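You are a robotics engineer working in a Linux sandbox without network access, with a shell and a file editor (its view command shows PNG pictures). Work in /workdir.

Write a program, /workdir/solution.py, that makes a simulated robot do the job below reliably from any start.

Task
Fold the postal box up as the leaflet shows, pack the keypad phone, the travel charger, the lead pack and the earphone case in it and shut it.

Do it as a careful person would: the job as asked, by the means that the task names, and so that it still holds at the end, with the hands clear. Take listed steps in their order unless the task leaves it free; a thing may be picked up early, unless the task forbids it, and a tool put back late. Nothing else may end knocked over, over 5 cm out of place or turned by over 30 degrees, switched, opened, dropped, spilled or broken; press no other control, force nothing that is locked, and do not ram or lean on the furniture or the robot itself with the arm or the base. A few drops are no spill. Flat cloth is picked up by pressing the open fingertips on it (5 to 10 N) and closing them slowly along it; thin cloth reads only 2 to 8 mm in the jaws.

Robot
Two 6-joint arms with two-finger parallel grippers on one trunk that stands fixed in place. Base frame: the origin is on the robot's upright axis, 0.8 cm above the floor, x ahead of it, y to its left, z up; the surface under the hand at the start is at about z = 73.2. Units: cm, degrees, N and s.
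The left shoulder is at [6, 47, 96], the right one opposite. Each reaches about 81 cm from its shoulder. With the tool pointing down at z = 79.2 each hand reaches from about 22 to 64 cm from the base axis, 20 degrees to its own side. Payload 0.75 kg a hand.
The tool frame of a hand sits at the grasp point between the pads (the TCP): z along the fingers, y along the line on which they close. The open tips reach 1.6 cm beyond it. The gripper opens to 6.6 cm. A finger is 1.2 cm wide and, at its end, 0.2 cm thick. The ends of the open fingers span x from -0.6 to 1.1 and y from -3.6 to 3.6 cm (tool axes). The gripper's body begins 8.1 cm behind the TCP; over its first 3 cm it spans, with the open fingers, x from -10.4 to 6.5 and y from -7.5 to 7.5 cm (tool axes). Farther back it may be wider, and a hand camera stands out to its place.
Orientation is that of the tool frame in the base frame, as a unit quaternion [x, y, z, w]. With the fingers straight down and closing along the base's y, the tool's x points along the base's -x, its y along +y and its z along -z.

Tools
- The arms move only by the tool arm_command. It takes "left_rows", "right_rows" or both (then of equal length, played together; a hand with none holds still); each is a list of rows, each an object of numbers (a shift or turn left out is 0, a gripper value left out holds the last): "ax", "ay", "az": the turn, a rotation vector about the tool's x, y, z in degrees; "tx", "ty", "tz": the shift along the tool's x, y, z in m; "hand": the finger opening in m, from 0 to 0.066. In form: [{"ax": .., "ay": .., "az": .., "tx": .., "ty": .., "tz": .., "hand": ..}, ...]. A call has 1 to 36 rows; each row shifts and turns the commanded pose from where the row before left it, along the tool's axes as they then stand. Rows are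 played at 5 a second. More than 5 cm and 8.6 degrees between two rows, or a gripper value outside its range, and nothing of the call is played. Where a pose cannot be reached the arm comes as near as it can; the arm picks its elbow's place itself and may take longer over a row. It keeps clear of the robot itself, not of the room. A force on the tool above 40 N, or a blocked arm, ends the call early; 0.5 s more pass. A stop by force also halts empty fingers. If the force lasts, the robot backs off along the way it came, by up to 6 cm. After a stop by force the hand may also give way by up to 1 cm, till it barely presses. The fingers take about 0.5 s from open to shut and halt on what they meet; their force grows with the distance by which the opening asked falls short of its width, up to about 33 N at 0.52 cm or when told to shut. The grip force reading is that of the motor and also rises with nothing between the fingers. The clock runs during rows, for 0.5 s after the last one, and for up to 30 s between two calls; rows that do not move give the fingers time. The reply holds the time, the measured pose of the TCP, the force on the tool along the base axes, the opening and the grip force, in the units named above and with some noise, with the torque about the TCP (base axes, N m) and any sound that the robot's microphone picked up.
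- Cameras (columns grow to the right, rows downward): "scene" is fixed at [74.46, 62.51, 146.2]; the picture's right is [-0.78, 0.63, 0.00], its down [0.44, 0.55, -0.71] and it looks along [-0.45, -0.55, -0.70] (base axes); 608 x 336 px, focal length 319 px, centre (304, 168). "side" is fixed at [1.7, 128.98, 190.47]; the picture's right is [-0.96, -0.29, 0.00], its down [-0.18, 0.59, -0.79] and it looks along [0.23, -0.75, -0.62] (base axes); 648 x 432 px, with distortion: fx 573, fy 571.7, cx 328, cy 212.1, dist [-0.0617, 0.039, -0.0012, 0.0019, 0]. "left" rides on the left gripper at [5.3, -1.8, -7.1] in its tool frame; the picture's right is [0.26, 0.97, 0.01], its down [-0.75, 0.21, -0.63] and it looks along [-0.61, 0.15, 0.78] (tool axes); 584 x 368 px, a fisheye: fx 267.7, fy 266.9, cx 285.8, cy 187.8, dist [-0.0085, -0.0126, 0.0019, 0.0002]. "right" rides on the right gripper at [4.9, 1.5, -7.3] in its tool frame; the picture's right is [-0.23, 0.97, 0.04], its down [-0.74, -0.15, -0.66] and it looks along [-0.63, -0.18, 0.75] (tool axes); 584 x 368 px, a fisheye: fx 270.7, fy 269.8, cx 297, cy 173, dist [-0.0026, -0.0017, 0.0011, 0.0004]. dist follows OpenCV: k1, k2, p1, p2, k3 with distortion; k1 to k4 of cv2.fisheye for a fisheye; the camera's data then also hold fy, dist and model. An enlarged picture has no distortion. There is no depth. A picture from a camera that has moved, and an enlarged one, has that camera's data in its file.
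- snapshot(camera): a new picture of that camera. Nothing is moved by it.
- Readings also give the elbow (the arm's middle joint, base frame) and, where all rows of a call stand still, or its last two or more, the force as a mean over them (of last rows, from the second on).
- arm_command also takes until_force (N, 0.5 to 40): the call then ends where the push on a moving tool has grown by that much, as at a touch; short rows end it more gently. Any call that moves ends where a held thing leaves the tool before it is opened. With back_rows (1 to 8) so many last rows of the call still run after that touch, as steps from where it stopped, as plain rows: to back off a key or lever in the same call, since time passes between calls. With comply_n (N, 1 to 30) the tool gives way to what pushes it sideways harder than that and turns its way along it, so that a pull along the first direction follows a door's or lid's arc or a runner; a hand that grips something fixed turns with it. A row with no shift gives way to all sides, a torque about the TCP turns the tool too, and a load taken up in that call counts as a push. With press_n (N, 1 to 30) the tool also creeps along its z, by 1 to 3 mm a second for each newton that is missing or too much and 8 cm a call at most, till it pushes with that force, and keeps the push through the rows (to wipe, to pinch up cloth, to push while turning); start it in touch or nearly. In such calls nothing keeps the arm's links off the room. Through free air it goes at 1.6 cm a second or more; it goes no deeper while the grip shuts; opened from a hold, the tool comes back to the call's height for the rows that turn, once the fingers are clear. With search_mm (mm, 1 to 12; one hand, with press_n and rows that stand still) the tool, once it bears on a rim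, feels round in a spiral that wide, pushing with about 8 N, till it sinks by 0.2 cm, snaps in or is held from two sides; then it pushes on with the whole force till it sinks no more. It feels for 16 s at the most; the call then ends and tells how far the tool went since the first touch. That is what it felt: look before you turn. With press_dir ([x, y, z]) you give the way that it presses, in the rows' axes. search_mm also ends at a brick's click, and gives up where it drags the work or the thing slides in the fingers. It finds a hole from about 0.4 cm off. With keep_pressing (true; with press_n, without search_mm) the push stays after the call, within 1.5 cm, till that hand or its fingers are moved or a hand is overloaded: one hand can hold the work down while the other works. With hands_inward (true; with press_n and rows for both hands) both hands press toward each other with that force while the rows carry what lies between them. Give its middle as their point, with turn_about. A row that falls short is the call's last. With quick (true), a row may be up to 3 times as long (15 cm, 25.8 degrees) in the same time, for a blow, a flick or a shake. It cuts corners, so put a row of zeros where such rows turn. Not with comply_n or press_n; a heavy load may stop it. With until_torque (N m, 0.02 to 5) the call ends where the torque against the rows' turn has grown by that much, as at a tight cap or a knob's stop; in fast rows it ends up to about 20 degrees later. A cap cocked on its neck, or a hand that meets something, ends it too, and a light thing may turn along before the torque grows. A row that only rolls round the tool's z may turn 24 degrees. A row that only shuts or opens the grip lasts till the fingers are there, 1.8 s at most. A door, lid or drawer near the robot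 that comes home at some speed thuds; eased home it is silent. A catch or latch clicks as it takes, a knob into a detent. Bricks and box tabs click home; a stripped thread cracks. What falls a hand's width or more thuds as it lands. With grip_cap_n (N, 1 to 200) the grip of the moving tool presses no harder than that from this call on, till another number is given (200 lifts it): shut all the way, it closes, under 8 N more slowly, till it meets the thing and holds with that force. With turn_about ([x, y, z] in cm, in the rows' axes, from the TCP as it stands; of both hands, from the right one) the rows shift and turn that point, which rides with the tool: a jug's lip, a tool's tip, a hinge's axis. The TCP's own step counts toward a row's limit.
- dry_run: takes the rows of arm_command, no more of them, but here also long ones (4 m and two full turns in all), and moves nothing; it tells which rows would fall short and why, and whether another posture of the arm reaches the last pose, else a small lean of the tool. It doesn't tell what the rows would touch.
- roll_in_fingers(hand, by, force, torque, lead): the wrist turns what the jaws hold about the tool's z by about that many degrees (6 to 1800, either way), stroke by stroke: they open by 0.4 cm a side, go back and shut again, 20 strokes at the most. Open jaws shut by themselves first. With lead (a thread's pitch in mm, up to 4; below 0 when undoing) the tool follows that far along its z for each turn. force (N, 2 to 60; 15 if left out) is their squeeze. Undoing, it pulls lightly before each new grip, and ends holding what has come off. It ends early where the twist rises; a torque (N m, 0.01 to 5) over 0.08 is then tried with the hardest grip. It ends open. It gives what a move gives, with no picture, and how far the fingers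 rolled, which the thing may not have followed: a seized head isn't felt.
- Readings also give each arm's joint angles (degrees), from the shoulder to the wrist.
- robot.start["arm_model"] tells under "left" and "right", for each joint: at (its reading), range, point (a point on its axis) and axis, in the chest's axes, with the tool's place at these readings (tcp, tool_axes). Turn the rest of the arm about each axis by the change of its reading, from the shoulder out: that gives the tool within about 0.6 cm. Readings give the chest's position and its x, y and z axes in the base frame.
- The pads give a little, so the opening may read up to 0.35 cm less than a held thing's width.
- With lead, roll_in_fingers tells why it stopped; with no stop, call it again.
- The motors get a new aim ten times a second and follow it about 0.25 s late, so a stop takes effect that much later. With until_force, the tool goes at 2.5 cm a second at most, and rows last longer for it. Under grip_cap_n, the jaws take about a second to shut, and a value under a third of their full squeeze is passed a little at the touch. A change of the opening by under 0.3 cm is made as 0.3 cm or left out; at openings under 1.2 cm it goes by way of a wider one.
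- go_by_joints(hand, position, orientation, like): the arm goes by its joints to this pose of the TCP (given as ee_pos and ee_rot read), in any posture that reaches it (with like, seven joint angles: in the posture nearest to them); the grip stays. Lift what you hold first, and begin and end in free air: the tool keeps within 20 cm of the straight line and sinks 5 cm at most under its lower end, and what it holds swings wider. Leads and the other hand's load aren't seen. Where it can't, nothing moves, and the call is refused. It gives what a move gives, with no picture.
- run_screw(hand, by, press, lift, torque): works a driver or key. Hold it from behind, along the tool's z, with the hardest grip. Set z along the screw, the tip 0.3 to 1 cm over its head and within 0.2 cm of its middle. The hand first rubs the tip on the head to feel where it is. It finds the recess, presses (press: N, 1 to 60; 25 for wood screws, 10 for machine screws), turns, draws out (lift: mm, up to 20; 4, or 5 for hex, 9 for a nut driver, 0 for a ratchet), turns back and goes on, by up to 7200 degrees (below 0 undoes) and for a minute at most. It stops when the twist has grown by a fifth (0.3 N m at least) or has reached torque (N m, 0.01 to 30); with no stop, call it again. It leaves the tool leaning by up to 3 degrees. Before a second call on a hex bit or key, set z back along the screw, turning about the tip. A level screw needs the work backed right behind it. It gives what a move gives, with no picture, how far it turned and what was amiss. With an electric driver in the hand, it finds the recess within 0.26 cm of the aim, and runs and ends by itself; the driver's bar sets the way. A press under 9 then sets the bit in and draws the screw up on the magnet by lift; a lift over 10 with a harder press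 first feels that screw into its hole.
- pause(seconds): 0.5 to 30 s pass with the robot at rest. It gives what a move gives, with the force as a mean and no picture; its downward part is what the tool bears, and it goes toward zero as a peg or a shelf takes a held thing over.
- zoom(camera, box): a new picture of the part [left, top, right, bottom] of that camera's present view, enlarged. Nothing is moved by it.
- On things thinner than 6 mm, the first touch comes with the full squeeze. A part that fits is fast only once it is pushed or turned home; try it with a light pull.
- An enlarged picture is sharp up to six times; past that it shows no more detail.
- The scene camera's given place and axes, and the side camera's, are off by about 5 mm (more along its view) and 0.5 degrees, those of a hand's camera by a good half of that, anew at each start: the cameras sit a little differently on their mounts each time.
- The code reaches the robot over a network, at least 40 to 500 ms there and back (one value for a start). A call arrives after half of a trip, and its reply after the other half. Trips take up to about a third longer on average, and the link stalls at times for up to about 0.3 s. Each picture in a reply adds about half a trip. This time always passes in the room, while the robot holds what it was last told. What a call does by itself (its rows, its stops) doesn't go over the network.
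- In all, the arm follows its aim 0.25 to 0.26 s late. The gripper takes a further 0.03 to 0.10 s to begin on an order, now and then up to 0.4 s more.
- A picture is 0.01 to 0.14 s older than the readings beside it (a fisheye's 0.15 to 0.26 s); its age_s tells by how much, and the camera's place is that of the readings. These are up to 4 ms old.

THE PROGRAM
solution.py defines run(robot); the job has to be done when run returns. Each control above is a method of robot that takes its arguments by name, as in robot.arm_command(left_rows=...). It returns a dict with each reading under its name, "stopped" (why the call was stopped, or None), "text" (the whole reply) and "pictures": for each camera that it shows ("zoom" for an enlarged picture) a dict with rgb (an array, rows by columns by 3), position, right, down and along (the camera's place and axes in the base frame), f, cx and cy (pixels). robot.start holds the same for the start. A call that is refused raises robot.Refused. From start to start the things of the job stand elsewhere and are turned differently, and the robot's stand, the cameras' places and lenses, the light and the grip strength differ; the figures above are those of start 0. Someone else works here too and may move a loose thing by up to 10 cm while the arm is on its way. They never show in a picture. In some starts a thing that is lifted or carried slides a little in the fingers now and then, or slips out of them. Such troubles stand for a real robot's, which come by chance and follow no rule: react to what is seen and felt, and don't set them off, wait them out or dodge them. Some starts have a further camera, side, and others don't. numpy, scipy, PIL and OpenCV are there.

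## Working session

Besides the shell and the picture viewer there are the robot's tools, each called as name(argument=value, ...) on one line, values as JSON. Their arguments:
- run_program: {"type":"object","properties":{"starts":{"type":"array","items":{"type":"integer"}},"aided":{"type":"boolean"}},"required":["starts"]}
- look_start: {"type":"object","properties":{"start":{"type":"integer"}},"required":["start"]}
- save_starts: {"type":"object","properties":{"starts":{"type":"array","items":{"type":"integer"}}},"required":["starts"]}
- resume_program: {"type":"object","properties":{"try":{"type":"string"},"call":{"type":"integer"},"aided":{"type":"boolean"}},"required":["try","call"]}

Start 0 reads:
clock: 0.0
left_ee_pos: [34.76, 6.31, 102.43]
left_ee_rot: [0.003, 1.0, 0.01, -0.007]
left_force: [0.2, -0.2, 1.4]
left_moment: [0.03, 0.05, 0.04]
left_grip_width: 6.6
left_finger_force: 0.0
left_joint angles: [54.7, 31.0, 0.0, 51.9, 0.0, 98.5, 54.4]
left_elbow: [17.91, 30.18, 118.7]
right_ee_pos: [38.72, -24.88, 96.18]
right_ee_rot: [-0.002, 1.0, -0.006, -0.009]
right_force: [0.7, -0.3, 0.8]
right_moment: [0.0, 0.0, -0.01]
right_grip_width: 6.6
right_finger_force: 0.0
right_joint angles: [34.1, 10.1, 0.0, 96.1, 0.0, 75.1, 33.8]
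right_elbow: [15.18, -40.79, 124.51]
chest position: [-0.01, -0.0, 96.01]
chest axes: [[1.0, 0.0, 0.0], [0.0, 1.0, 0.0], [0.0, 0.0, 1.0]]
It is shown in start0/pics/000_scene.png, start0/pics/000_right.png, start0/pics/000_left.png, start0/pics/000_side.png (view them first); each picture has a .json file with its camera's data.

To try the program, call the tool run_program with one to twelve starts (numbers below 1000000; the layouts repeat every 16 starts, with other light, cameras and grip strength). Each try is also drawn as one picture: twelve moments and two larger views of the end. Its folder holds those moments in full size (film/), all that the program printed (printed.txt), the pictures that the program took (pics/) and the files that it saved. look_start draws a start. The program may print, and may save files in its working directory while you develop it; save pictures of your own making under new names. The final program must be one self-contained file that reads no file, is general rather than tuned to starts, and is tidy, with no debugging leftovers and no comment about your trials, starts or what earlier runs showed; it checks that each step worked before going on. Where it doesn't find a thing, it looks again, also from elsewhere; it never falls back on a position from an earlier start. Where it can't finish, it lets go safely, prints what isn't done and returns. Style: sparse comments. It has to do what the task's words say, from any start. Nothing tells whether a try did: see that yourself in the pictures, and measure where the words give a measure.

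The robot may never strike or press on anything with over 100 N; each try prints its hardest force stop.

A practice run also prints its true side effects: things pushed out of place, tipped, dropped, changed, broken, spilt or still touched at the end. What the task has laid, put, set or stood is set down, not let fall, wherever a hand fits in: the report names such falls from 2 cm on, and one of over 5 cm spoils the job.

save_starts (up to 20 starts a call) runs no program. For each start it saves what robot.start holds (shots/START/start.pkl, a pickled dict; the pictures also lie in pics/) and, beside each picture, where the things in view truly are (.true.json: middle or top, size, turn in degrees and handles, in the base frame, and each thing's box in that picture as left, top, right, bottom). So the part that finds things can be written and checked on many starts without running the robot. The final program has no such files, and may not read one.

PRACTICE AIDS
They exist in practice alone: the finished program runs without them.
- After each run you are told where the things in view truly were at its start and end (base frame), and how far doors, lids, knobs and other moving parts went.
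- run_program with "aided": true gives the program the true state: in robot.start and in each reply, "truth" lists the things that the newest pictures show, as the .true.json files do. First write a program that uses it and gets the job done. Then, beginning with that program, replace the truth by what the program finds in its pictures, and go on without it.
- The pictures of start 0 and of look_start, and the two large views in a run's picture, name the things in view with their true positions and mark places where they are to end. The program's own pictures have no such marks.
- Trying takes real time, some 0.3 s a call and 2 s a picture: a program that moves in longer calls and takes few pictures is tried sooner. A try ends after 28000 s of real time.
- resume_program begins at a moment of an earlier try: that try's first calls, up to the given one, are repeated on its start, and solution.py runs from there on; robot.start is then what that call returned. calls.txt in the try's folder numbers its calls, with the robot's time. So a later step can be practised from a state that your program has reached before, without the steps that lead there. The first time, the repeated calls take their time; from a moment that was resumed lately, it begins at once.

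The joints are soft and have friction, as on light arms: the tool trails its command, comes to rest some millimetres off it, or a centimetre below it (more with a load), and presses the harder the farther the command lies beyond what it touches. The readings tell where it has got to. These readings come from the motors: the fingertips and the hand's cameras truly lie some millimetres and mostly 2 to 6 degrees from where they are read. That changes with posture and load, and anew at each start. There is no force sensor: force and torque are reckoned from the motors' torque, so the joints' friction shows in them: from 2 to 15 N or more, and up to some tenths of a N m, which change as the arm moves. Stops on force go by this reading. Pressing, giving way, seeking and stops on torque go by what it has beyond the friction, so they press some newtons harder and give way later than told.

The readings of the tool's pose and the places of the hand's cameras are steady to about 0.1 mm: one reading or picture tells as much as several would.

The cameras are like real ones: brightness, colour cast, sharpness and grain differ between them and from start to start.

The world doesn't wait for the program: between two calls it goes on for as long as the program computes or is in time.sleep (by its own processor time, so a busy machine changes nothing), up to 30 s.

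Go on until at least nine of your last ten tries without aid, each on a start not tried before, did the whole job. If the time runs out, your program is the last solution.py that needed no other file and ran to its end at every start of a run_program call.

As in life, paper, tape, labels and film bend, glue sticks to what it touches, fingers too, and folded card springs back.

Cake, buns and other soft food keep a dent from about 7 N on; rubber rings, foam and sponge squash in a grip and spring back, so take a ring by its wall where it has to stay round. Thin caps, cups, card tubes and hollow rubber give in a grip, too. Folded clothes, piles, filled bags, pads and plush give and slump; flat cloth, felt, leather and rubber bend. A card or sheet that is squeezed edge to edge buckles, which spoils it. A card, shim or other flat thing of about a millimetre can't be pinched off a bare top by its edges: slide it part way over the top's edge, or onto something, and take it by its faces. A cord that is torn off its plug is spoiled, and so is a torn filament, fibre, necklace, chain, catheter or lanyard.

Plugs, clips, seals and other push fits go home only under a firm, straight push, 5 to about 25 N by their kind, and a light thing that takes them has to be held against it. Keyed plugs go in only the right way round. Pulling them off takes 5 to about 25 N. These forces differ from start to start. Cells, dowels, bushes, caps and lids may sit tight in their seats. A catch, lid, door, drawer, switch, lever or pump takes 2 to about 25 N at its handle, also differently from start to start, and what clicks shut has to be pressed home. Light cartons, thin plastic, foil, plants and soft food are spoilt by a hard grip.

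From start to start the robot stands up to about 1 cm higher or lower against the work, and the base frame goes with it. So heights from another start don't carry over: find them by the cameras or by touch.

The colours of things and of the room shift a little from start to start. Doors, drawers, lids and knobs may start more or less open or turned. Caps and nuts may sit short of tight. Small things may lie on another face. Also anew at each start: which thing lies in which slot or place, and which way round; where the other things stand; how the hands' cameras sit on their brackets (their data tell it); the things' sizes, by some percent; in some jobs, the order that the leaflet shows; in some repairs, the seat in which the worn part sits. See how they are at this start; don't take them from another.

```bash
cd /workdir; ls -laR . | head -60; cat start0/pics/*.json; nproc; free -g; python3 -V
```

```text
.:
total 16
drwxr-xr-x  4 agent agent 4096 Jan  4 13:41 .
drwxr-xr-x 22 root  root  4096 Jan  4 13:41 ..
drwxr-xr-x  2 agent agent 4096 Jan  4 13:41 pics
drwxr-xr-x  3 agent agent 4096 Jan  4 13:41 start0

./pics:
total 8
drwxr-xr-x 2 agent agent 4096 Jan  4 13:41 .
drwxr-xr-x 4 agent agent 4096 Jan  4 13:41 ..

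./start0:
total 12
drwxr-xr-x 3 agent agent 4096 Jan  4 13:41 .
drwxr-xr-x 4 agent agent 4096 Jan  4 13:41 ..
drwxr-xr-x 2 agent agent 4096 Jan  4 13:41 pics

./start0/pics:
total 1324
drwxr-xr-x 2 agent agent   4096 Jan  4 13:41 .
drwxr-xr-x 3 agent agent   4096 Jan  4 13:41 ..
-rw-r--r-- 1 agent agent    272 Jan  1  1970 000_left.json
-rw-r--r-- 1 agent agent 345407 Jan  1  1970 000_left.png
-rw-r--r-- 1 agent agent    275 Jan  1  1970 000_right.json
-rw-r--r-- 1 agent agent 247518 Jan  1  1970 000_right.png
-rw-r--r-- 1 agent agent    195 Jan  1  1970 000_scene.json
-rw-r--r-- 1 agent agent 329068 Jan  1  1970 000_scene.png
-rw-r--r-- 1 agent agent    272 Jan  1  1970 000_side.json
-rw-r--r-- 1 agent agent 400569 Jan  1  1970 000_side.png
{"position": [29.43, 4.46, 109.53], "right": [-0.2555, 0.9668, 0.0088], "down": [0.7583, 0.1947, 0.6221], "along": [0.5997, 0.1656, -0.7829], "f": 267.7, "cx": 285.8, "cy": 187.8, "fy": 266.9, "dist": [-0.0085, -0.0126, 0.0019, 0.0002], "model": "fisheye", "age_s": 0.251}{"position": [33.88, -23.36, 103.59], "right": [0.2258, 0.9725, -0.056], "down": [0.7488, -0.1365, 0.6486], "along": [0.6231, -0.1885, -0.7591], "f": 270.7, "cx": 297.0, "cy": 173.0, "fy": 269.8, "dist": [-0.0026, -0.0017, 0.0011, 0.0004], "model": "fisheye", "age_s": 0.232}{"position": [74.46, 62.51, 146.2], "right": [-0.7784, 0.6278, 0.0], "down": [0.4417, 0.5476, -0.7107], "along": [-0.4462, -0.5532, -0.7035], "f": 319.3, "cx": 304.0, "cy": 168.0, "age_s": 0.091}{"position": [1.7, 128.98, 190.47], "right": [-0.9569, -0.2906, 0.0], "down": [-0.179, 0.5895, -0.7877], "along": [0.2289, -0.7537, -0.616], "f": 573.0, "cx": 328.0, "cy": 212.1, "fy": 571.7, "dist": [-0.0617, 0.039, -0.0012, 0.0019, 0], "model": "radial", "age_s": 0.067}2
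               total        used        free      shared  buff/cache   available
Mem:               3           0           3           0           0           3
Swap:              0           0           0
Python 3.13.15
```

View /workdir/start0/pics/000_scene.png

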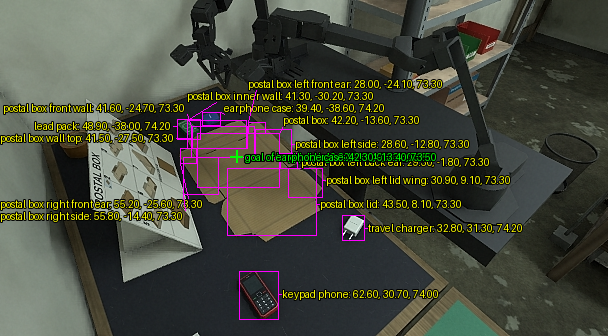

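View /workdir/start0/pics/000_right.png

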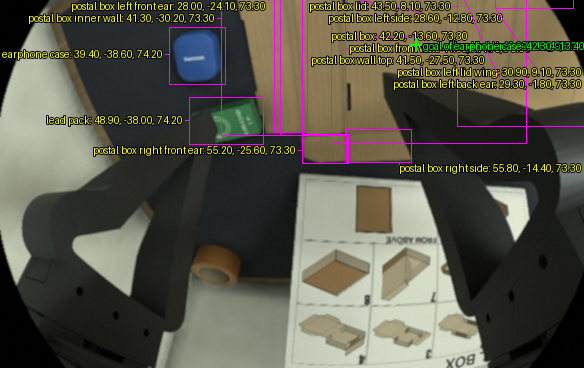

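View /workdir/start0/pics/000_left.png

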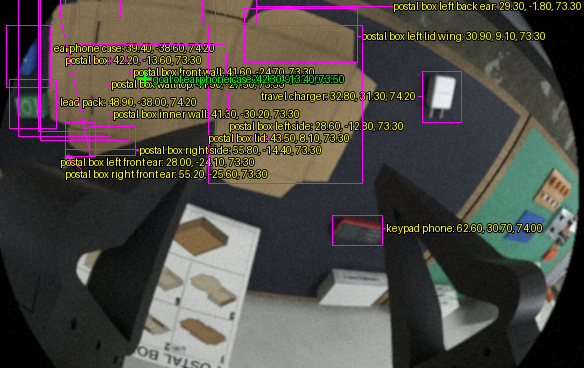

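View /workdir/start0/pics/000_side.png

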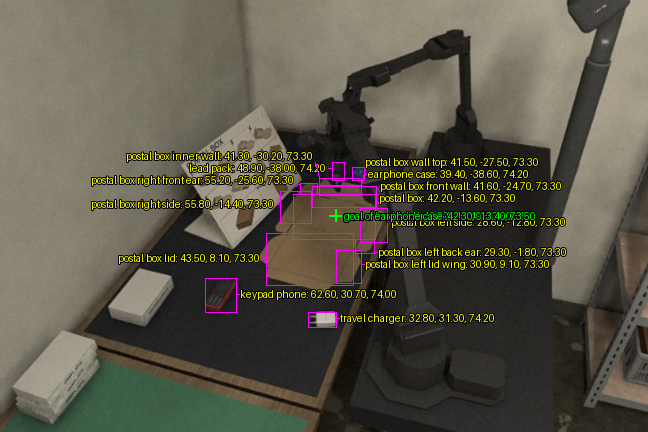

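save_starts(starts=[0,1,2,3,4,5,6,7,8,9,10,11,12,13,14,15])

```text
shots/0: start.pkl, pics/000_scene.true.json, pics/000_right.true.json, pics/000_left.true.json, pics/000_side.true.json
shots/1: start.pkl, pics/000_scene.true.json, pics/000_right.true.json, pics/000_left.true.json, pics/000_side.true.json
shots/2: start.pkl, pics/000_scene.true.json, pics/000_right.true.json, pics/000_left.true.json, pics/000_side.true.json
shots/3: start.pkl, pics/000_scene.true.json, pics/000_right.true.json, pics/000_left.true.json, pics/000_side.true.json
shots/4: start.pkl, pics/000_scene.true.json, pics/000_right.true.json, pics/000_left.true.json, pics/000_side.true.json
shots/5: start.pkl, pics/000_scene.true.json, pics/000_right.true.json, pics/000_left.true.json, pics/000_side.true.json
shots/6: start.pkl, pics/000_scene.true.json, pics/000_right.true.json, pics/000_left.true.json, pics/000_side.true.json
shots/7: start.pkl, pics/000_scene.true.json, pics/000_right.true.json, pics/000_left.true.json, pics/000_side.true.json
shots/8: start.pkl, pics/000_scene.true.json, pics/000_right.true.json, pics/000_left.true.json, pics/000_side.true.json
shots/9: start.pkl, pics/000_scene.true.json, pics/000_right.true.json, pics/000_left.true.json, pics/000_side.true.json
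shots/10: start.pkl, pics/000_scene.true.json, pics/000_right.true.json, pics/000_left.true.json, pics/000_side.true.json
shots/11: start.pkl, pics/000_scene.true.json, pics/000_right.true.json, pics/000_left.true.json, pics/000_side.true.json
shots/12: start.pkl, pics/000_scene.true.json, pics/000_right.true.json, pics/000_left.true.json, pics/000_side.true.json
shots/13: start.pkl, pics/000_scene.true.json, pics/000_right.true.json, pics/000_left.true.json, pics/000_side.true.json
shots/14: start.pkl, pics/000_scene.true.json, pics/000_right.true.json, pics/000_left.true.json, pics/000_side.true.json
shots/15: start.pkl, pics/000_scene.true.json, pics/000_right.true.json, pics/000_left.true.json, pics/000_side.true.json
```

```bash
cd /workdir; ls shots/0 shots/0/pics; cat shots/0/pics/000_scene.true.json; echo; python3 -c "
import pickle
d=pickle.load(open('shots/0/start.pkl','rb'))
for k,v in d.items():
    if k=='pictures':
        for c,p in v.items(): print(c,{kk:(vv if kk!='rgb' else vv.shape) for kk,vv in p.items()})
    else: print(k,v)
"; pip list 2>/dev/null
```

```text
shots/0:
pics
start.pkl

shots/0/pics:
000_left.json
000_left.png
000_left.true.json
000_right.json
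000_right.png
000_right.true.json
000_scene.json
000_scene.png
000_scene.true.json
000_side.json
000_side.png
000_side.true.json
{"time_s": 0.0, "things": [{"name": "postal box", "centre": [42.2, -13.6, 73.3], "size": [22.3, 17.3, 0.3], "yaw": -3.0, "tilt": 0, "foot_top_z": [73.2, 73.5], "box": [197, 133, 279, 187]}, {"name": "keypad phone", "centre": [62.6, 30.7, 74.0], "size": [4.6, 10.8, 1.6], "yaw": 178.0, "tilt": 0, "foot_top_z": [73.2, 74.8], "box": [239, 271, 278, 319]}, {"name": "postal box inside", "top": [42.3, -13.4, 73.5], "size": [19.6, 13.6], "yaw": -3.0}, {"name": "travel charger", "centre": [32.8, 31.3, 74.2], "size": [3.9, 7.2, 2.0], "yaw": -72.0, "tilt": 0, "foot_top_z": [73.2, 75.2], "box": [342, 215, 364, 240]}, {"name": "lead pack", "centre": [48.9, -38.0, 74.2], "size": [4.2, 9.0, 2.1], "yaw": -176.0, "tilt": 0, "foot_top_z": [73.2, 75.3], "box": [177, 119, 200, 139]}, {"name": "earphone case", "centre": [39.4, -38.6, 74.2], "size": [5.4, 6.0, 2.1], "yaw": 81.0, "tilt": 0, "foot_top_z": [73.2, 75.3], "box": [202, 112, 220, 125]}, {"name": "postal box front wall", "centre": [41.6, -24.7, 73.3], "moves": "turns", "axis": [-1.0, 0.06, 0.0], "pivot": [41.8, -22.3, 73.3], "now": -0.0, "shut_open": [90.0, 0.0], "box": [191, 126, 254, 157]}, {"name": "postal box wall top", "centre": [41.5, -27.5, 73.3], "moves": "turns", "axis": [-1.0, 0.06, 0.0], "pivot": [41.5, -27.1, 73.3], "now": -0.0, "shut_open": [90.0, 0.0], "box": [192, 126, 247, 148]}, {"name": "postal box inner wall", "centre": [41.3, -30.2, 73.3], "handles": [[41.2, -31.9, 73.3]], "moves": "turns", "axis": [-1.0, 0.06, 0.0], "pivot": [41.4, -27.8, 73.3], "now": -0.0, "shut_open": [90.0, 0.0], "box": [187, 120, 246, 148]}, {"name": "postal box left front ear", "centre": [28.0, -24.1, 73.3], "handles":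 [[28.9, -26.4, 73.3]], "moves": "turns", "axis": [-1.0, 0.06, 0.0], "pivot": [28.1, -21.1, 73.3], "now": -0.0, "shut_open": [90.0, 0.0], "box": [248, 122, 265, 133]}, {"name": "postal box left side", "centre": [28.6, -12.8, 73.3], "moves": "turns", "axis": [0.06, 1.0, 0.0], "pivot": [31.1, -13.0, 73.3], "now": 0.0, "shut_open": [90.0, 0.0], "box": [255, 129, 291, 159]}, {"name": "postal box right front ear", "centre": [55.2, -25.6, 73.3], "handles": [[54.6, -27.9, 73.3]], "moves": "turns", "axis": [-1.0, 0.06, 0.0], "pivot": [55.4, -22.7, 73.3], "now": -0.0, "shut_open": [90.0, 0.0], "box": [180, 148, 196, 163]}, {"name": "postal box left lid wing", "centre": [30.9, 9.1, 73.3], "handles": [[29.6, 10.3, 73.3]], "moves": "turns", "axis": [0.06, 1.0, 0.0], "pivot": [32.8, 8.7, 73.3], "now": 0.0, "shut_open": [90.0, 0.0], "box": [288, 168, 322, 197]}, {"name": "postal box lid", "centre": [43.5, 8.1, 73.3], "moves": "turns", "axis": [1.0, -0.06, 0.0], "pivot": [43.0, -0.1, 73.3], "now": 0.0, "shut_open": [90.0, 0.0], "box": [227, 168, 316, 235]}, {"name": "postal box right side", "centre": [55.8, -14.4, 73.3], "moves": "turns", "axis": [-0.06, -1.0, 0.0], "pivot": [53.4, -14.2, 73.3], "now": 0.0, "shut_open": [90.0, 0.0], "box": [183, 157, 218, 194]}, {"name": "postal box left back ear", "centre": [29.3, -1.8, 73.3], "handles": [[30.4, 0.3, 73.3]], "moves": "turns", "axis": [1.0, -0.06, 0.0], "pivot": [29.1, -4.5, 73.3], "now": 0.0, "shut_open": [90.0, 0.0], "box": [280, 153, 297, 168]}]}
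stopped None
text clock: 0.0
left_ee_pos: [34.76, 6.31, 102.43]
left_ee_rot: [0.003, 1.0, 0.01, -0.007]
left_force: [0.2, -0.2, 1.4]
left_moment: [0.03, 0.05, 0.04]
left_grip_width: 6.6
left_finger_force: 0.0
left_joint angles: [54.7, 31.0, 0.0, 51.9, 0.0, 98.5, 54.4]
left_elbow: [17.91, 30.18, 118.7]
right_ee_pos: [38.72, -24.88, 96.18]
right_ee_rot: [-0.002, 1.0, -0.006, -0.009]
right_force: [0.7, -0.3, 0.8]
right_moment: [0.0, 0.0, -0.01]
right_grip_width: 6.6
right_finger_force: 0.0
right_joint angles: [34.1, 10.1, 0.0, 96.1, 0.0, 75.1, 33.8]
right_elbow: [15.18, -40.79, 124.51]
chest position: [-0.01, -0.0, 96.01]
chest axes: [[1.0, 0.0, 0.0], [0.0, 1.0, 0.0], [0.0, 0.0, 1.0]]
clock 0.0
left_ee_pos [34.76, 6.31, 102.43]
left_ee_rot [0.003, 1.0, 0.01, -0.007]
left_force [0.2, -0.2, 1.4]
left_moment [0.03, 0.05, 0.04]
left_grip_width 6.6
left_finger_force 0.0
left_joint angles [54.7, 31.0, 0.0, 51.9, 0.0, 98.5, 54.4]
left_elbow [17.91, 30.18, 118.7]
right_ee_pos [38.72, -24.88, 96.18]
right_ee_rot [-0.002, 1.0, -0.006, -0.009]
right_force [0.7, -0.3, 0.8]
right_moment [0.0, 0.0, -0.01]
right_grip_width 6.6
right_finger_force 0.0
right_joint angles [34.1, 10.1, 0.0, 96.1, 0.0, 75.1, 33.8]
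right_elbow [15.18, -40.79, 124.51]
chest position [-0.01, -0.0, 96.01]
chest axes [[1.0, 0.0, 0.0], [0.0, 1.0, 0.0], [0.0, 0.0, 1.0]]
scene {'position': array([ 74.46,  62.51, 146.2 ]), 'right': array([-0.7784,  0.6278,  0.    ]), 'down': array([ 0.4417,  0.5476, -0.7107]), 'along': array([-0.4462, -0.5532, -0.7035]), 'f': 319.3, 'cx': 304.0, 'cy': 168.0, 'age_s': 0.091, 'rgb': (336, 608, 3)}
right {'position': array([ 33.88, -23.36, 103.59]), 'right': array([ 0.2258,  0.9725, -0.056 ]), 'down': array([ 0.7488, -0.1365,  0.6486]), 'along': array([ 0.6231, -0.1885, -0.7591]), 'f': 270.7, 'cx': 297.0, 'cy': 173.0, 'fy': 269.8, 'dist': array([-0.0026, -0.0017,  0.0011,  0.0004]), 'model': 'fisheye', 'age_s': 0.232, 'rgb': (368, 584, 3)}
left {'position': array([ 29.43,   4.46, 109.53]), 'right': array([-0.2555,  0.9668,  0.0088]), 'down': array([0.7583, 0.1947, 0.6221]), 'along': array([ 0.5997,  0.1656, -0.7829]), 'f': 267.7, 'cx': 285.8, 'cy': 187.8, 'fy': 266.9, 'dist': array([-0.0085, -0.0126,  0.0019,  0.0002]), 'model': 'fisheye', 'age_s': 0.251, 'rgb': (368, 584, 3)}
side {'position': array([  1.7 , 128.98, 190.47]), 'right': array([-0.9569, -0.2906,  0.    ]), 'down': array([-0.179 ,  0.5895, -0.7877]), 'along': array([ 0.2289, -0.7537, -0.616 ]), 'f': 573.0, 'cx': 328.0, 'cy': 212.1, 'fy': 571.7, 'dist': array([-0.0617,  0.039 , -0.0012,  0.0019,  0.    ]), 'model': 'radial', 'age_s': 0.067, 'rgb': (432, 648, 3)}
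arm_model {'left': {'at': [54.75, 30.97, 0.0, 51.87, 0.01, 98.53, 54.42], 'range': [[-175.0, 175.0], [-104.0, 70.0], [0.0, 0.0], [2.0, 178.0], [-175.0, 175.0], [-105.0, 126.0], [-175.0, 175.0]], 'point': [[6.0, 47.0, -4.81], [6.0, 47.0, 0.0], [6.0, 47.0, 0.0], [17.86, 30.22, 22.66], [29.31, 14.02, 25.15], [35.04, 5.91, 26.39], [34.89, 6.12, 15.92]], 'axis': [[0.0, 0.0, -1.0], [0.8166, 0.5772, 0.0], [0.0, 0.0, 0.0], [0.8166, 0.5772, 0.0], [-0.5727, 0.8103, -0.1246], [0.8166, 0.5772, -0.0002], [0.014, -0.0194, 0.9997]], 'slides': [False, False, False, False, False, False, False], 'tcp': [34.77, 6.3, 6.43], 'tool_axes': [[-0.9999, 0.0048, 0.0133], [0.005, 0.9998, 0.0194], [-0.0132, 0.0194, -0.9997]]}, 'right': {'at': [34.08, 10.06, 0.0, 96.09, 0.0, 75.11, 33.82], 'range': [[-175.0, 175.0], [-104.0, 70.0], [0.0, 0.0], [2.0, 178.0], [-175.0, 175.0], [-105.0, 126.0], [-175.0, 175.0]], 'point': [[6.0, -47.0, -4.8], [6.0, -47.0, 0.0], [6.0, -47.0, 0.0], [15.2, -40.78, 28.5], [31.11, -30.01, 22.94], [39.06, -24.63, 20.15], [38.87, -24.76, 9.68]], 'axis': [[0.0, 0.0, 1.0], [-0.5604, 0.8282, 0.0], [0.0, 0.0, 0.0], [-0.5604, 0.8282, 0.0], [0.7956, 0.5383, -0.2781], [-0.5604, 0.8282, 0.0], [-0.0183, -0.0124, -0.9998]], 'slides': [False, False, False, False, False, False, False], 'tcp': [38.71, -24.88, 0.18], 'tool_axes': [[-0.9998, -0.0037, 0.0175], [-0.0039, 0.9999, -0.0123], [-0.0175, -0.0124, -0.9998]]}}
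```

```bash
cd /workdir; python3 -c "
import json,glob
for s in range(16):
    T={}
    for f in glob.glob(f'shots/{s}/pics/*.true.json'):
        for t in json.load(open(f))['things']: T[t['name']]=t
    print('start',s)
    for n,t in T.items():
        if 'moves' not in t: print('   ',n,t.get('centre',t.get('top')),t['size'],t['yaw'],t.get('tilt'),t.get('foot_top_z'))
        elif s<2: print('   ',{k:v for k,v in t.items() if k not in ('box','moves')})
"
python3 -c "
from PIL import Image
for c,(w,h) in dict(scene=(608,336),side=(648,432),left=(584,368),right=(584,368)).items():
    im=Image.new('RGB',(w*3,h*3))
    for s in range(9):
        im.paste(Image.open(f'shots/{s}/pics/000_{c}.png'),(w*(s%3),h*(s//3)))
    im.save(f'/tmp/m_{c}.png')
"; python3 -c "import cv2,scipy,numpy;print(cv2.__version__,scipy.__version__,numpy.__version__)"; python3 -c "import mujoco"; python3 -c "import matplotlib"; which gcc g++
```

```text
start 0
    postal box [42.2, -13.6, 73.3] [22.3, 17.3, 0.3] -3.0 0 [73.2, 73.5]
    keypad phone [62.6, 30.7, 74.0] [4.6, 10.8, 1.6] 178.0 0 [73.2, 74.8]
    postal box inside [42.3, -13.4, 73.5] [19.6, 13.6] -3.0 None None
    travel charger [32.8, 31.3, 74.2] [3.9, 7.2, 2.0] -72.0 0 [73.2, 75.2]
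    lead pack [48.9, -38.0, 74.2] [4.2, 9.0, 2.1] -176.0 0 [73.2, 75.3]
    earphone case [39.4, -38.6, 74.2] [5.4, 6.0, 2.1] 81.0 0 [73.2, 75.3]
    {'name': 'postal box front wall', 'centre': [41.6, -24.7, 73.3], 'axis': [-1.0, 0.06, 0.0], 'pivot': [41.8, -22.3, 73.3], 'now': -0.0, 'shut_open': [90.0, 0.0]}
    {'name': 'postal box wall top', 'centre': [41.5, -27.5, 73.3], 'axis': [-1.0, 0.06, 0.0], 'pivot': [41.5, -27.1, 73.3], 'now': -0.0, 'shut_open': [90.0, 0.0]}
    {'name': 'postal box inner wall', 'centre': [41.3, -30.2, 73.3], 'handles': [[41.2, -31.9, 73.3]], 'axis': [-1.0, 0.06, 0.0], 'pivot': [41.4, -27.8, 73.3], 'now': -0.0, 'shut_open': [90.0, 0.0]}
    {'name': 'postal box left front ear', 'centre': [28.0, -24.1, 73.3], 'handles': [[28.9, -26.4, 73.3]], 'axis': [-1.0, 0.06, 0.0], 'pivot': [28.1, -21.1, 73.3], 'now': -0.0, 'shut_open': [90.0, 0.0]}
    {'name': 'postal box left side', 'centre': [28.6, -12.8, 73.3], 'axis': [0.06, 1.0, 0.0], 'pivot': [31.1, -13.0, 73.3], 'now': 0.0, 'shut_open': [90.0, 0.0]}
    {'name': 'postal box right front ear', 'centre': [55.2, -25.6, 73.3], 'handles': [[54.6, -27.9, 73.3]], 'axis': [-1.0, 0.06, 0.0], 'pivot': [55.4, -22.7, 73.3], 'now': -0.0, 'shut_open': [90.0, 0.0]}
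    {'name': 'postal box left lid wing', 'centre': [30.9, 9.1, 73.3], 'handles': [[29.6, 10.3, 73.3]], 'axis': [0.06, 1.0, 0.0], 'pivot': [32.8, 8.7, 73.3], 'now': 0.0, 'shut_open': [90.0, 0.0]}
    {'name': 'postal box lid', 'centre': [43.5, 8.1, 73.3], 'axis': [1.0, -0.06, 0.0], 'pivot': [43.0, -0.1, 73.3], 'now': 0.0, 'shut_open': [90.0, 0.0]}
    {'name': 'postal box right side', 'centre': [55.8, -14.4, 73.3], 'axis': [-0.06, -1.0, 0.0], 'pivot': [53.4, -14.2, 73.3], 'now': 0.0, 'shut_open': [90.0, 0.0]}
    {'name': 'postal box left back ear', 'centre': [29.3, -1.8, 73.3], 'handles': [[30.4, 0.3, 73.3]], 'axis': [1.0, -0.06, 0.0], 'pivot': [29.1, -4.5, 73.3], 'now': 0.0, 'shut_open': [90.0, 0.0]}
start 1
    postal box [44.1, -1.0, 75.1] [22.3, 17.3, 0.3] -172.0 0 [74.9, 75.2]
    keypad phone [52.5, -42.3, 75.7] [4.7, 11.0, 1.6] -91.0 0 [74.9, 76.5]
    postal box inside [44.2, -1.2, 75.2] [19.6, 13.6] -172.0 None None
    travel charger [38.2, 28.1, 76.0] [3.5, 6.5, 2.1] 116.0 0 [74.9, 77.1]
    lead pack [28.1, 26.5, 75.9] [4.7, 9.9, 1.9] -83.0 0 [74.9, 76.8]
    earphone case [67.6, -35.5, 75.9] [4.8, 5.3, 1.9] -66.0 0 [74.9, 76.8]
    {'name': 'postal box right front ear', 'centre': [29.2, 8.3, 75.1], 'handles': [[29.3, 10.6, 75.1]], 'axis': [0.99, 0.13, 0.0], 'pivot': [29.5, 5.4, 75.1], 'now': -0.0, 'shut_open': [90.0, 0.0]}
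    {'name': 'postal box front wall', 'centre': [42.7, 10.0, 75.1], 'axis': [0.99, 0.13, 0.0], 'pivot': [43.0, 7.6, 75.1], 'now': -0.0, 'shut_open': [90.0, 0.0]}
    {'name': 'postal box right back ear', 'centre': [32.2, -13.8, 75.1], 'handles': [[32.9, -15.8, 75.1]], 'axis': [-0.99, -0.13, 0.0], 'pivot': [31.7, -11.1, 75.1], 'now': 0.0, 'shut_open': [90.0, 0.0]}
    {'name': 'postal box wall top', 'centre': [42.3, 12.8, 75.1], 'axis': [0.99, 0.13, 0.0], 'pivot': [42.3, 12.4, 75.1], 'now': -0.0, 'shut_open': [90.0, 0.0]}
    {'name': 'postal box inner wall', 'centre': [41.9, 15.5, 75.1], 'handles': [[41.7, 17.1, 75.1]], 'axis': [0.99, 0.13, 0.0], 'pivot': [42.2, 13.1, 75.1], 'now': -0.0, 'shut_open': [90.0, 0.0]}
    {'name': 'postal box right side', 'centre': [30.7, -2.8, 75.1], 'axis': [-0.13, 0.99, 0.0], 'pivot': [33.1, -2.5, 75.1], 'now': 0.0, 'shut_open': [90.0, 0.0]}
    {'name': 'postal box right lid wing', 'centre': [34.6, -24.5, 75.1], 'handles': [[33.4, -25.8, 75.1]], 'axis': [-0.13, 0.99, 0.0], 'pivot': [36.5, -24.0, 75.1], 'now': 0.0, 'shut_open': [90.0, 0.0]}
    {'name': 'postal box back wall', 'centre': [45.6, -12.0, 75.1], 'axis': [-0.99, -0.13, 0.0], 'pivot': [45.3, -9.6, 75.1], 'now': -0.0, 'shut_open': [90.0, 0.0]}
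    {'name': 'postal box lid', 'centre': [47.1, -22.5, 75.1], 'axis': [-0.99, -0.13, 0.0], 'pivot': [46.0, -14.4, 75.1], 'now': 0.0, 'shut_open': [90.0, 0.0]}
    {'name': 'postal box left front ear', 'centre': [56.1, 12.0, 75.1], 'handles': [[54.8, 14.1, 75.1]], 'axis': [0.99, 0.13, 0.0], 'pivot': [56.6, 9.1, 75.1], 'now': -0.0, 'shut_open': [90.0, 0.0]}
start 2
    postal box [38.7, -1.3, 74.0] [22.3, 17.3, 0.3] 140.0 0 [73.8, 74.1]
    keypad phone [38.5, 40.2, 74.7] [4.6, 10.8, 1.8] -29.0 0 [73.8, 75.6]
    postal box inside [38.6, -1.5, 74.1] [19.6, 13.6] 140.0 None None
    travel charger [25.7, 26.3, 74.9] [3.8, 7.0, 2.1] -51.0 0 [73.8, 75.9]
    lead pack [52.4, -27.7, 74.8] [4.2, 8.9, 1.9] -64.0 0 [73.8, 75.7]
    earphone case [60.1, -41.7, 74.9] [5.0, 5.6, 2.1] 87.0 0 [73.8, 75.9]
start 3
    postal box [38.6, 10.2, 75.1] [22.3, 17.3, 0.3] -179.0 0 [74.9, 75.2]
    keypad phone [59.2, 43.2, 75.8] [5.0, 11.6, 1.7] -23.0 0 [74.9, 76.6]
    postal box inside [38.6, 10.0, 75.2] [19.6, 13.6] -179.0 None None
    travel charger [59.5, -24.5, 76.0] [3.7, 6.9, 2.1] -156.0 0 [74.9, 77.0]
    lead pack [44.8, 36.4, 75.9] [4.2, 8.8, 2.0] 133.0 0 [74.9, 76.9]
    earphone case [61.3, -39.0, 75.9] [4.8, 5.4, 2.0] 76.0 0 [74.9, 76.9]
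start 4
    postal box [31.4, -5.3, 74.6] [22.3, 17.3, 0.3] 155.0 0 [74.4, 74.7]
    keypad phone [34.4, 35.5, 75.2] [4.7, 11.1, 1.6] 55.0 0 [74.4, 76.0]
    postal box inside [31.3, -5.4, 74.7] [19.6, 13.6] 155.0 None None
    travel charger [45.7, -45.8, 75.5] [3.8, 7.1, 2.2] 134.0 0 [74.4, 76.6]
    lead pack [48.8, -36.0, 75.5] [4.3, 9.1, 2.1] 154.0 0 [74.4, 76.5]
    earphone case [48.8, 23.0, 75.5] [4.9, 5.5, 2.1] -8.0 0 [74.4, 76.5]
start 5
    postal box [49.4, -2.5, 74.7] [22.3, 17.3, 0.3] 180.0 0 [74.5, 74.8]
    keypad phone [35.5, 27.1, 75.3] [4.9, 11.5, 1.6] 24.0 0 [74.5, 76.2]
    postal box inside [49.4, -2.7, 74.8] [19.6, 13.6] 180.0 None None
    travel charger [37.9, -43.5, 75.6] [3.9, 7.2, 2.1] -73.0 0 [74.5, 76.7]
    lead pack [49.2, 29.0, 75.6] [4.8, 10.1, 2.1] 150.0 0 [74.5, 76.6]
    earphone case [64.8, -38.9, 75.6] [4.7, 5.3, 2.1] -144.0 0 [74.5, 76.6]
start 6
    postal box [42.6, 4.8, 75.0] [22.3, 17.3, 0.3] -170.0 0 [74.8, 75.1]
    keypad phone [28.9, 32.0, 75.7] [5.2, 12.1, 1.8] 128.0 0 [74.8, 76.6]
    postal box inside [42.6, 4.6, 75.1] [19.6, 13.6] -170.0 None None
    travel charger [50.0, 32.9, 75.8] [3.7, 6.8, 2.0] 174.0 0 [74.8, 76.8]
    lead pack [46.4, -41.3, 75.8] [4.3, 9.1, 1.9] -123.0 0 [74.8, 76.7]
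    earphone case [38.7, -36.0, 75.8] [5.2, 5.8, 1.9] -59.0 0 [74.8, 76.8]
start 7
    postal box [40.8, -4.4, 74.8] [22.3, 17.3, 0.3] 177.0 0 [74.6, 74.9]
    keypad phone [38.4, 22.9, 75.4] [4.5, 10.4, 1.6] -122.0 0 [74.6, 76.2]
    postal box inside [40.8, -4.5, 74.9] [19.6, 13.6] 177.0 None None
    travel charger [61.0, 7.6, 75.7] [3.4, 6.3, 2.2] 135.0 0 [74.6, 76.8]
    lead pack [32.9, -45.4, 75.6] [4.8, 10.1, 1.9] -12.0 0 [74.6, 76.5]
    earphone case [49.0, -43.4, 75.6] [5.2, 5.9, 2.0] 149.0 0 [74.6, 76.6]
start 8
    postal box [45.3, -1.3, 74.0] [22.3, 17.3, 0.3] 169.0 0 [73.8, 74.1]
    keypad phone [45.4, 33.3, 74.7] [4.9, 11.4, 1.7] -114.0 0 [73.8, 75.5]
    postal box inside [45.3, -1.5, 74.1] [19.6, 13.6] 169.0 None None
    travel charger [44.2, -48.2, 75.0] [3.6, 6.7, 2.3] 9.0 0 [73.8, 76.1]
    lead pack [31.8, -44.2, 74.9] [4.3, 9.0, 2.1] -13.0 0 [73.8, 75.9]
    earphone case [62.4, 26.5, 74.9] [4.9, 5.5, 2.1] 24.0 0 [73.8, 76.0]
start 9
    postal box [32.4, 2.6, 74.9] [22.3, 17.3, 0.3] -164.0 0 [74.8, 75.1]
    keypad phone [37.2, -42.5, 75.6] [4.8, 11.2, 1.7] -108.0 0 [74.8, 76.5]
    postal box inside [32.5, 2.4, 75.1] [19.6, 13.6] -164.0 None None
    travel charger [55.5, -36.1, 75.8] [3.6, 6.6, 2.1] 128.0 0 [74.8, 76.8]
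    lead pack [26.9, 40.3, 75.9] [4.5, 9.5, 2.1] -109.0 0 [74.8, 76.9]
    earphone case [42.4, 24.5, 75.8] [4.9, 5.4, 2.1] 56.0 0 [74.8, 76.9]
start 10
    postal box [41.3, 9.3, 73.8] [22.3, 17.3, 0.3] -175.0 0 [73.6, 73.9]
    keypad phone [30.0, 34.4, 74.4] [4.5, 10.4, 1.6] 60.0 0 [73.6, 75.3]
    postal box inside [41.3, 9.1, 73.9] [19.6, 13.6] -175.0 None None
    travel charger [53.8, -35.7, 74.7] [3.7, 6.9, 2.2] 140.0 0 [73.6, 75.8]
    lead pack [40.4, -37.0, 74.7] [4.7, 10.0, 2.1] 15.0 0 [73.6, 75.7]
    earphone case [43.9, 41.1, 74.7] [5.1, 5.7, 2.2] -177.0 0 [73.6, 75.8]
start 11
    postal box [37.9, -7.6, 74.4] [22.3, 17.3, 0.3] 158.0 0 [74.3, 74.6]
    keypad phone [38.1, 38.3, 75.1] [4.5, 10.5, 1.5] 170.0 0 [74.3, 75.8]
    postal box inside [37.8, -7.7, 74.6] [19.6, 13.6] 158.0 None None
    travel charger [52.7, -32.0, 75.4] [3.7, 6.8, 2.2] -142.0 0 [74.3, 76.5]
    lead pack [38.7, -49.0, 75.2] [4.8, 10.1, 1.9] -4.0 0 [74.3, 76.2]
    earphone case [62.9, 24.4, 75.4] [5.2, 5.8, 2.2] -156.0 0 [74.3, 76.5]
start 12
    postal box [42.2, -2.1, 73.6] [22.3, 17.3, 0.3] -176.0 0 [73.4, 73.7]
    keypad phone [43.6, 25.2, 74.2] [5.2, 12.1, 1.6] 86.0 0 [73.4, 75.0]
    postal box inside [42.2, -2.2, 73.7] [19.6, 13.6] -176.0 None None
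    travel charger [47.7, -45.6, 74.5] [3.5, 6.6, 2.2] 55.0 0 [73.4, 75.6]
    lead pack [63.3, 21.8, 74.5] [4.2, 8.9, 2.1] -115.0 0 [73.4, 75.5]
    earphone case [59.1, -34.2, 74.4] [4.9, 5.5, 2.1] -70.0 0 [73.4, 75.5]
start 13
    postal box [38.6, -0.5, 73.7] [22.3, 17.3, 0.3] 170.0 0 [73.6, 73.9]
    keypad phone [32.9, 32.8, 74.4] [4.5, 10.5, 1.7] -156.0 0 [73.6, 75.3]
    postal box inside [38.6, -0.7, 73.9] [19.6, 13.6] 170.0 None None
    travel charger [53.8, -32.4, 74.6] [3.7, 6.9, 2.0] -40.0 0 [73.6, 75.6]
    lead pack [43.9, 28.9, 74.5] [4.5, 9.4, 1.9] -20.0 0 [73.6, 75.5]
    earphone case [35.8, -41.4, 74.7] [4.9, 5.5, 2.1] 174.0 0 [73.6, 75.7]
start 14
    postal box [47.6, 4.5, 73.5] [22.3, 17.3, 0.3] 165.0 0 [73.3, 73.6]
    keypad phone [43.5, 33.8, 74.2] [4.8, 11.2, 1.7] 158.0 0 [73.3, 75.0]
    postal box inside [47.6, 4.3, 73.6] [19.6, 13.6] 165.0 None None
    travel charger [32.0, -36.0, 74.5] [3.6, 6.7, 2.2] -7.0 0 [73.3, 75.6]
    lead pack [55.1, 33.1, 74.3] [4.2, 8.9, 1.9] 44.0 0 [73.3, 75.3]
    earphone case [56.2, -37.5, 74.5] [5.1, 5.8, 2.2] 32.0 0 [73.3, 75.6]
start 15
    postal box [41.8, 1.7, 73.6] [22.3, 17.3, 0.3] -175.0 0 [73.5, 73.8]
    keypad phone [50.8, -39.0, 74.3] [4.6, 10.8, 1.7] 10.0 0 [73.5, 75.2]
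    postal box inside [41.8, 1.6, 73.8] [19.6, 13.6] -175.0 None None
    travel charger [63.0, -38.6, 74.5] [3.4, 6.3, 1.9] -13.0 0 [73.5, 75.4]
    lead pack [32.0, 31.6, 74.4] [4.4, 9.3, 1.9] 36.0 0 [73.5, 75.3]
    earphone case [43.0, 35.3, 74.5] [5.0, 5.6, 2.0] 10.0 0 [73.5, 75.5]
4.12.0 1.16.1 2.3.5Traceback (most recent call last):
  File "<string>", line 1, in <module>
    import matplotlib
ModuleNotFoundError: No module named 'matplotlib'
which: no gcc in (/usr/local/sbin:/usr/local/bin:/usr/sbin:/usr/bin:/sbin:/bin)
which: no g++ in (/usr/local/sbin:/usr/local/bin:/usr/sbin:/usr/bin:/sbin:/bin)
```

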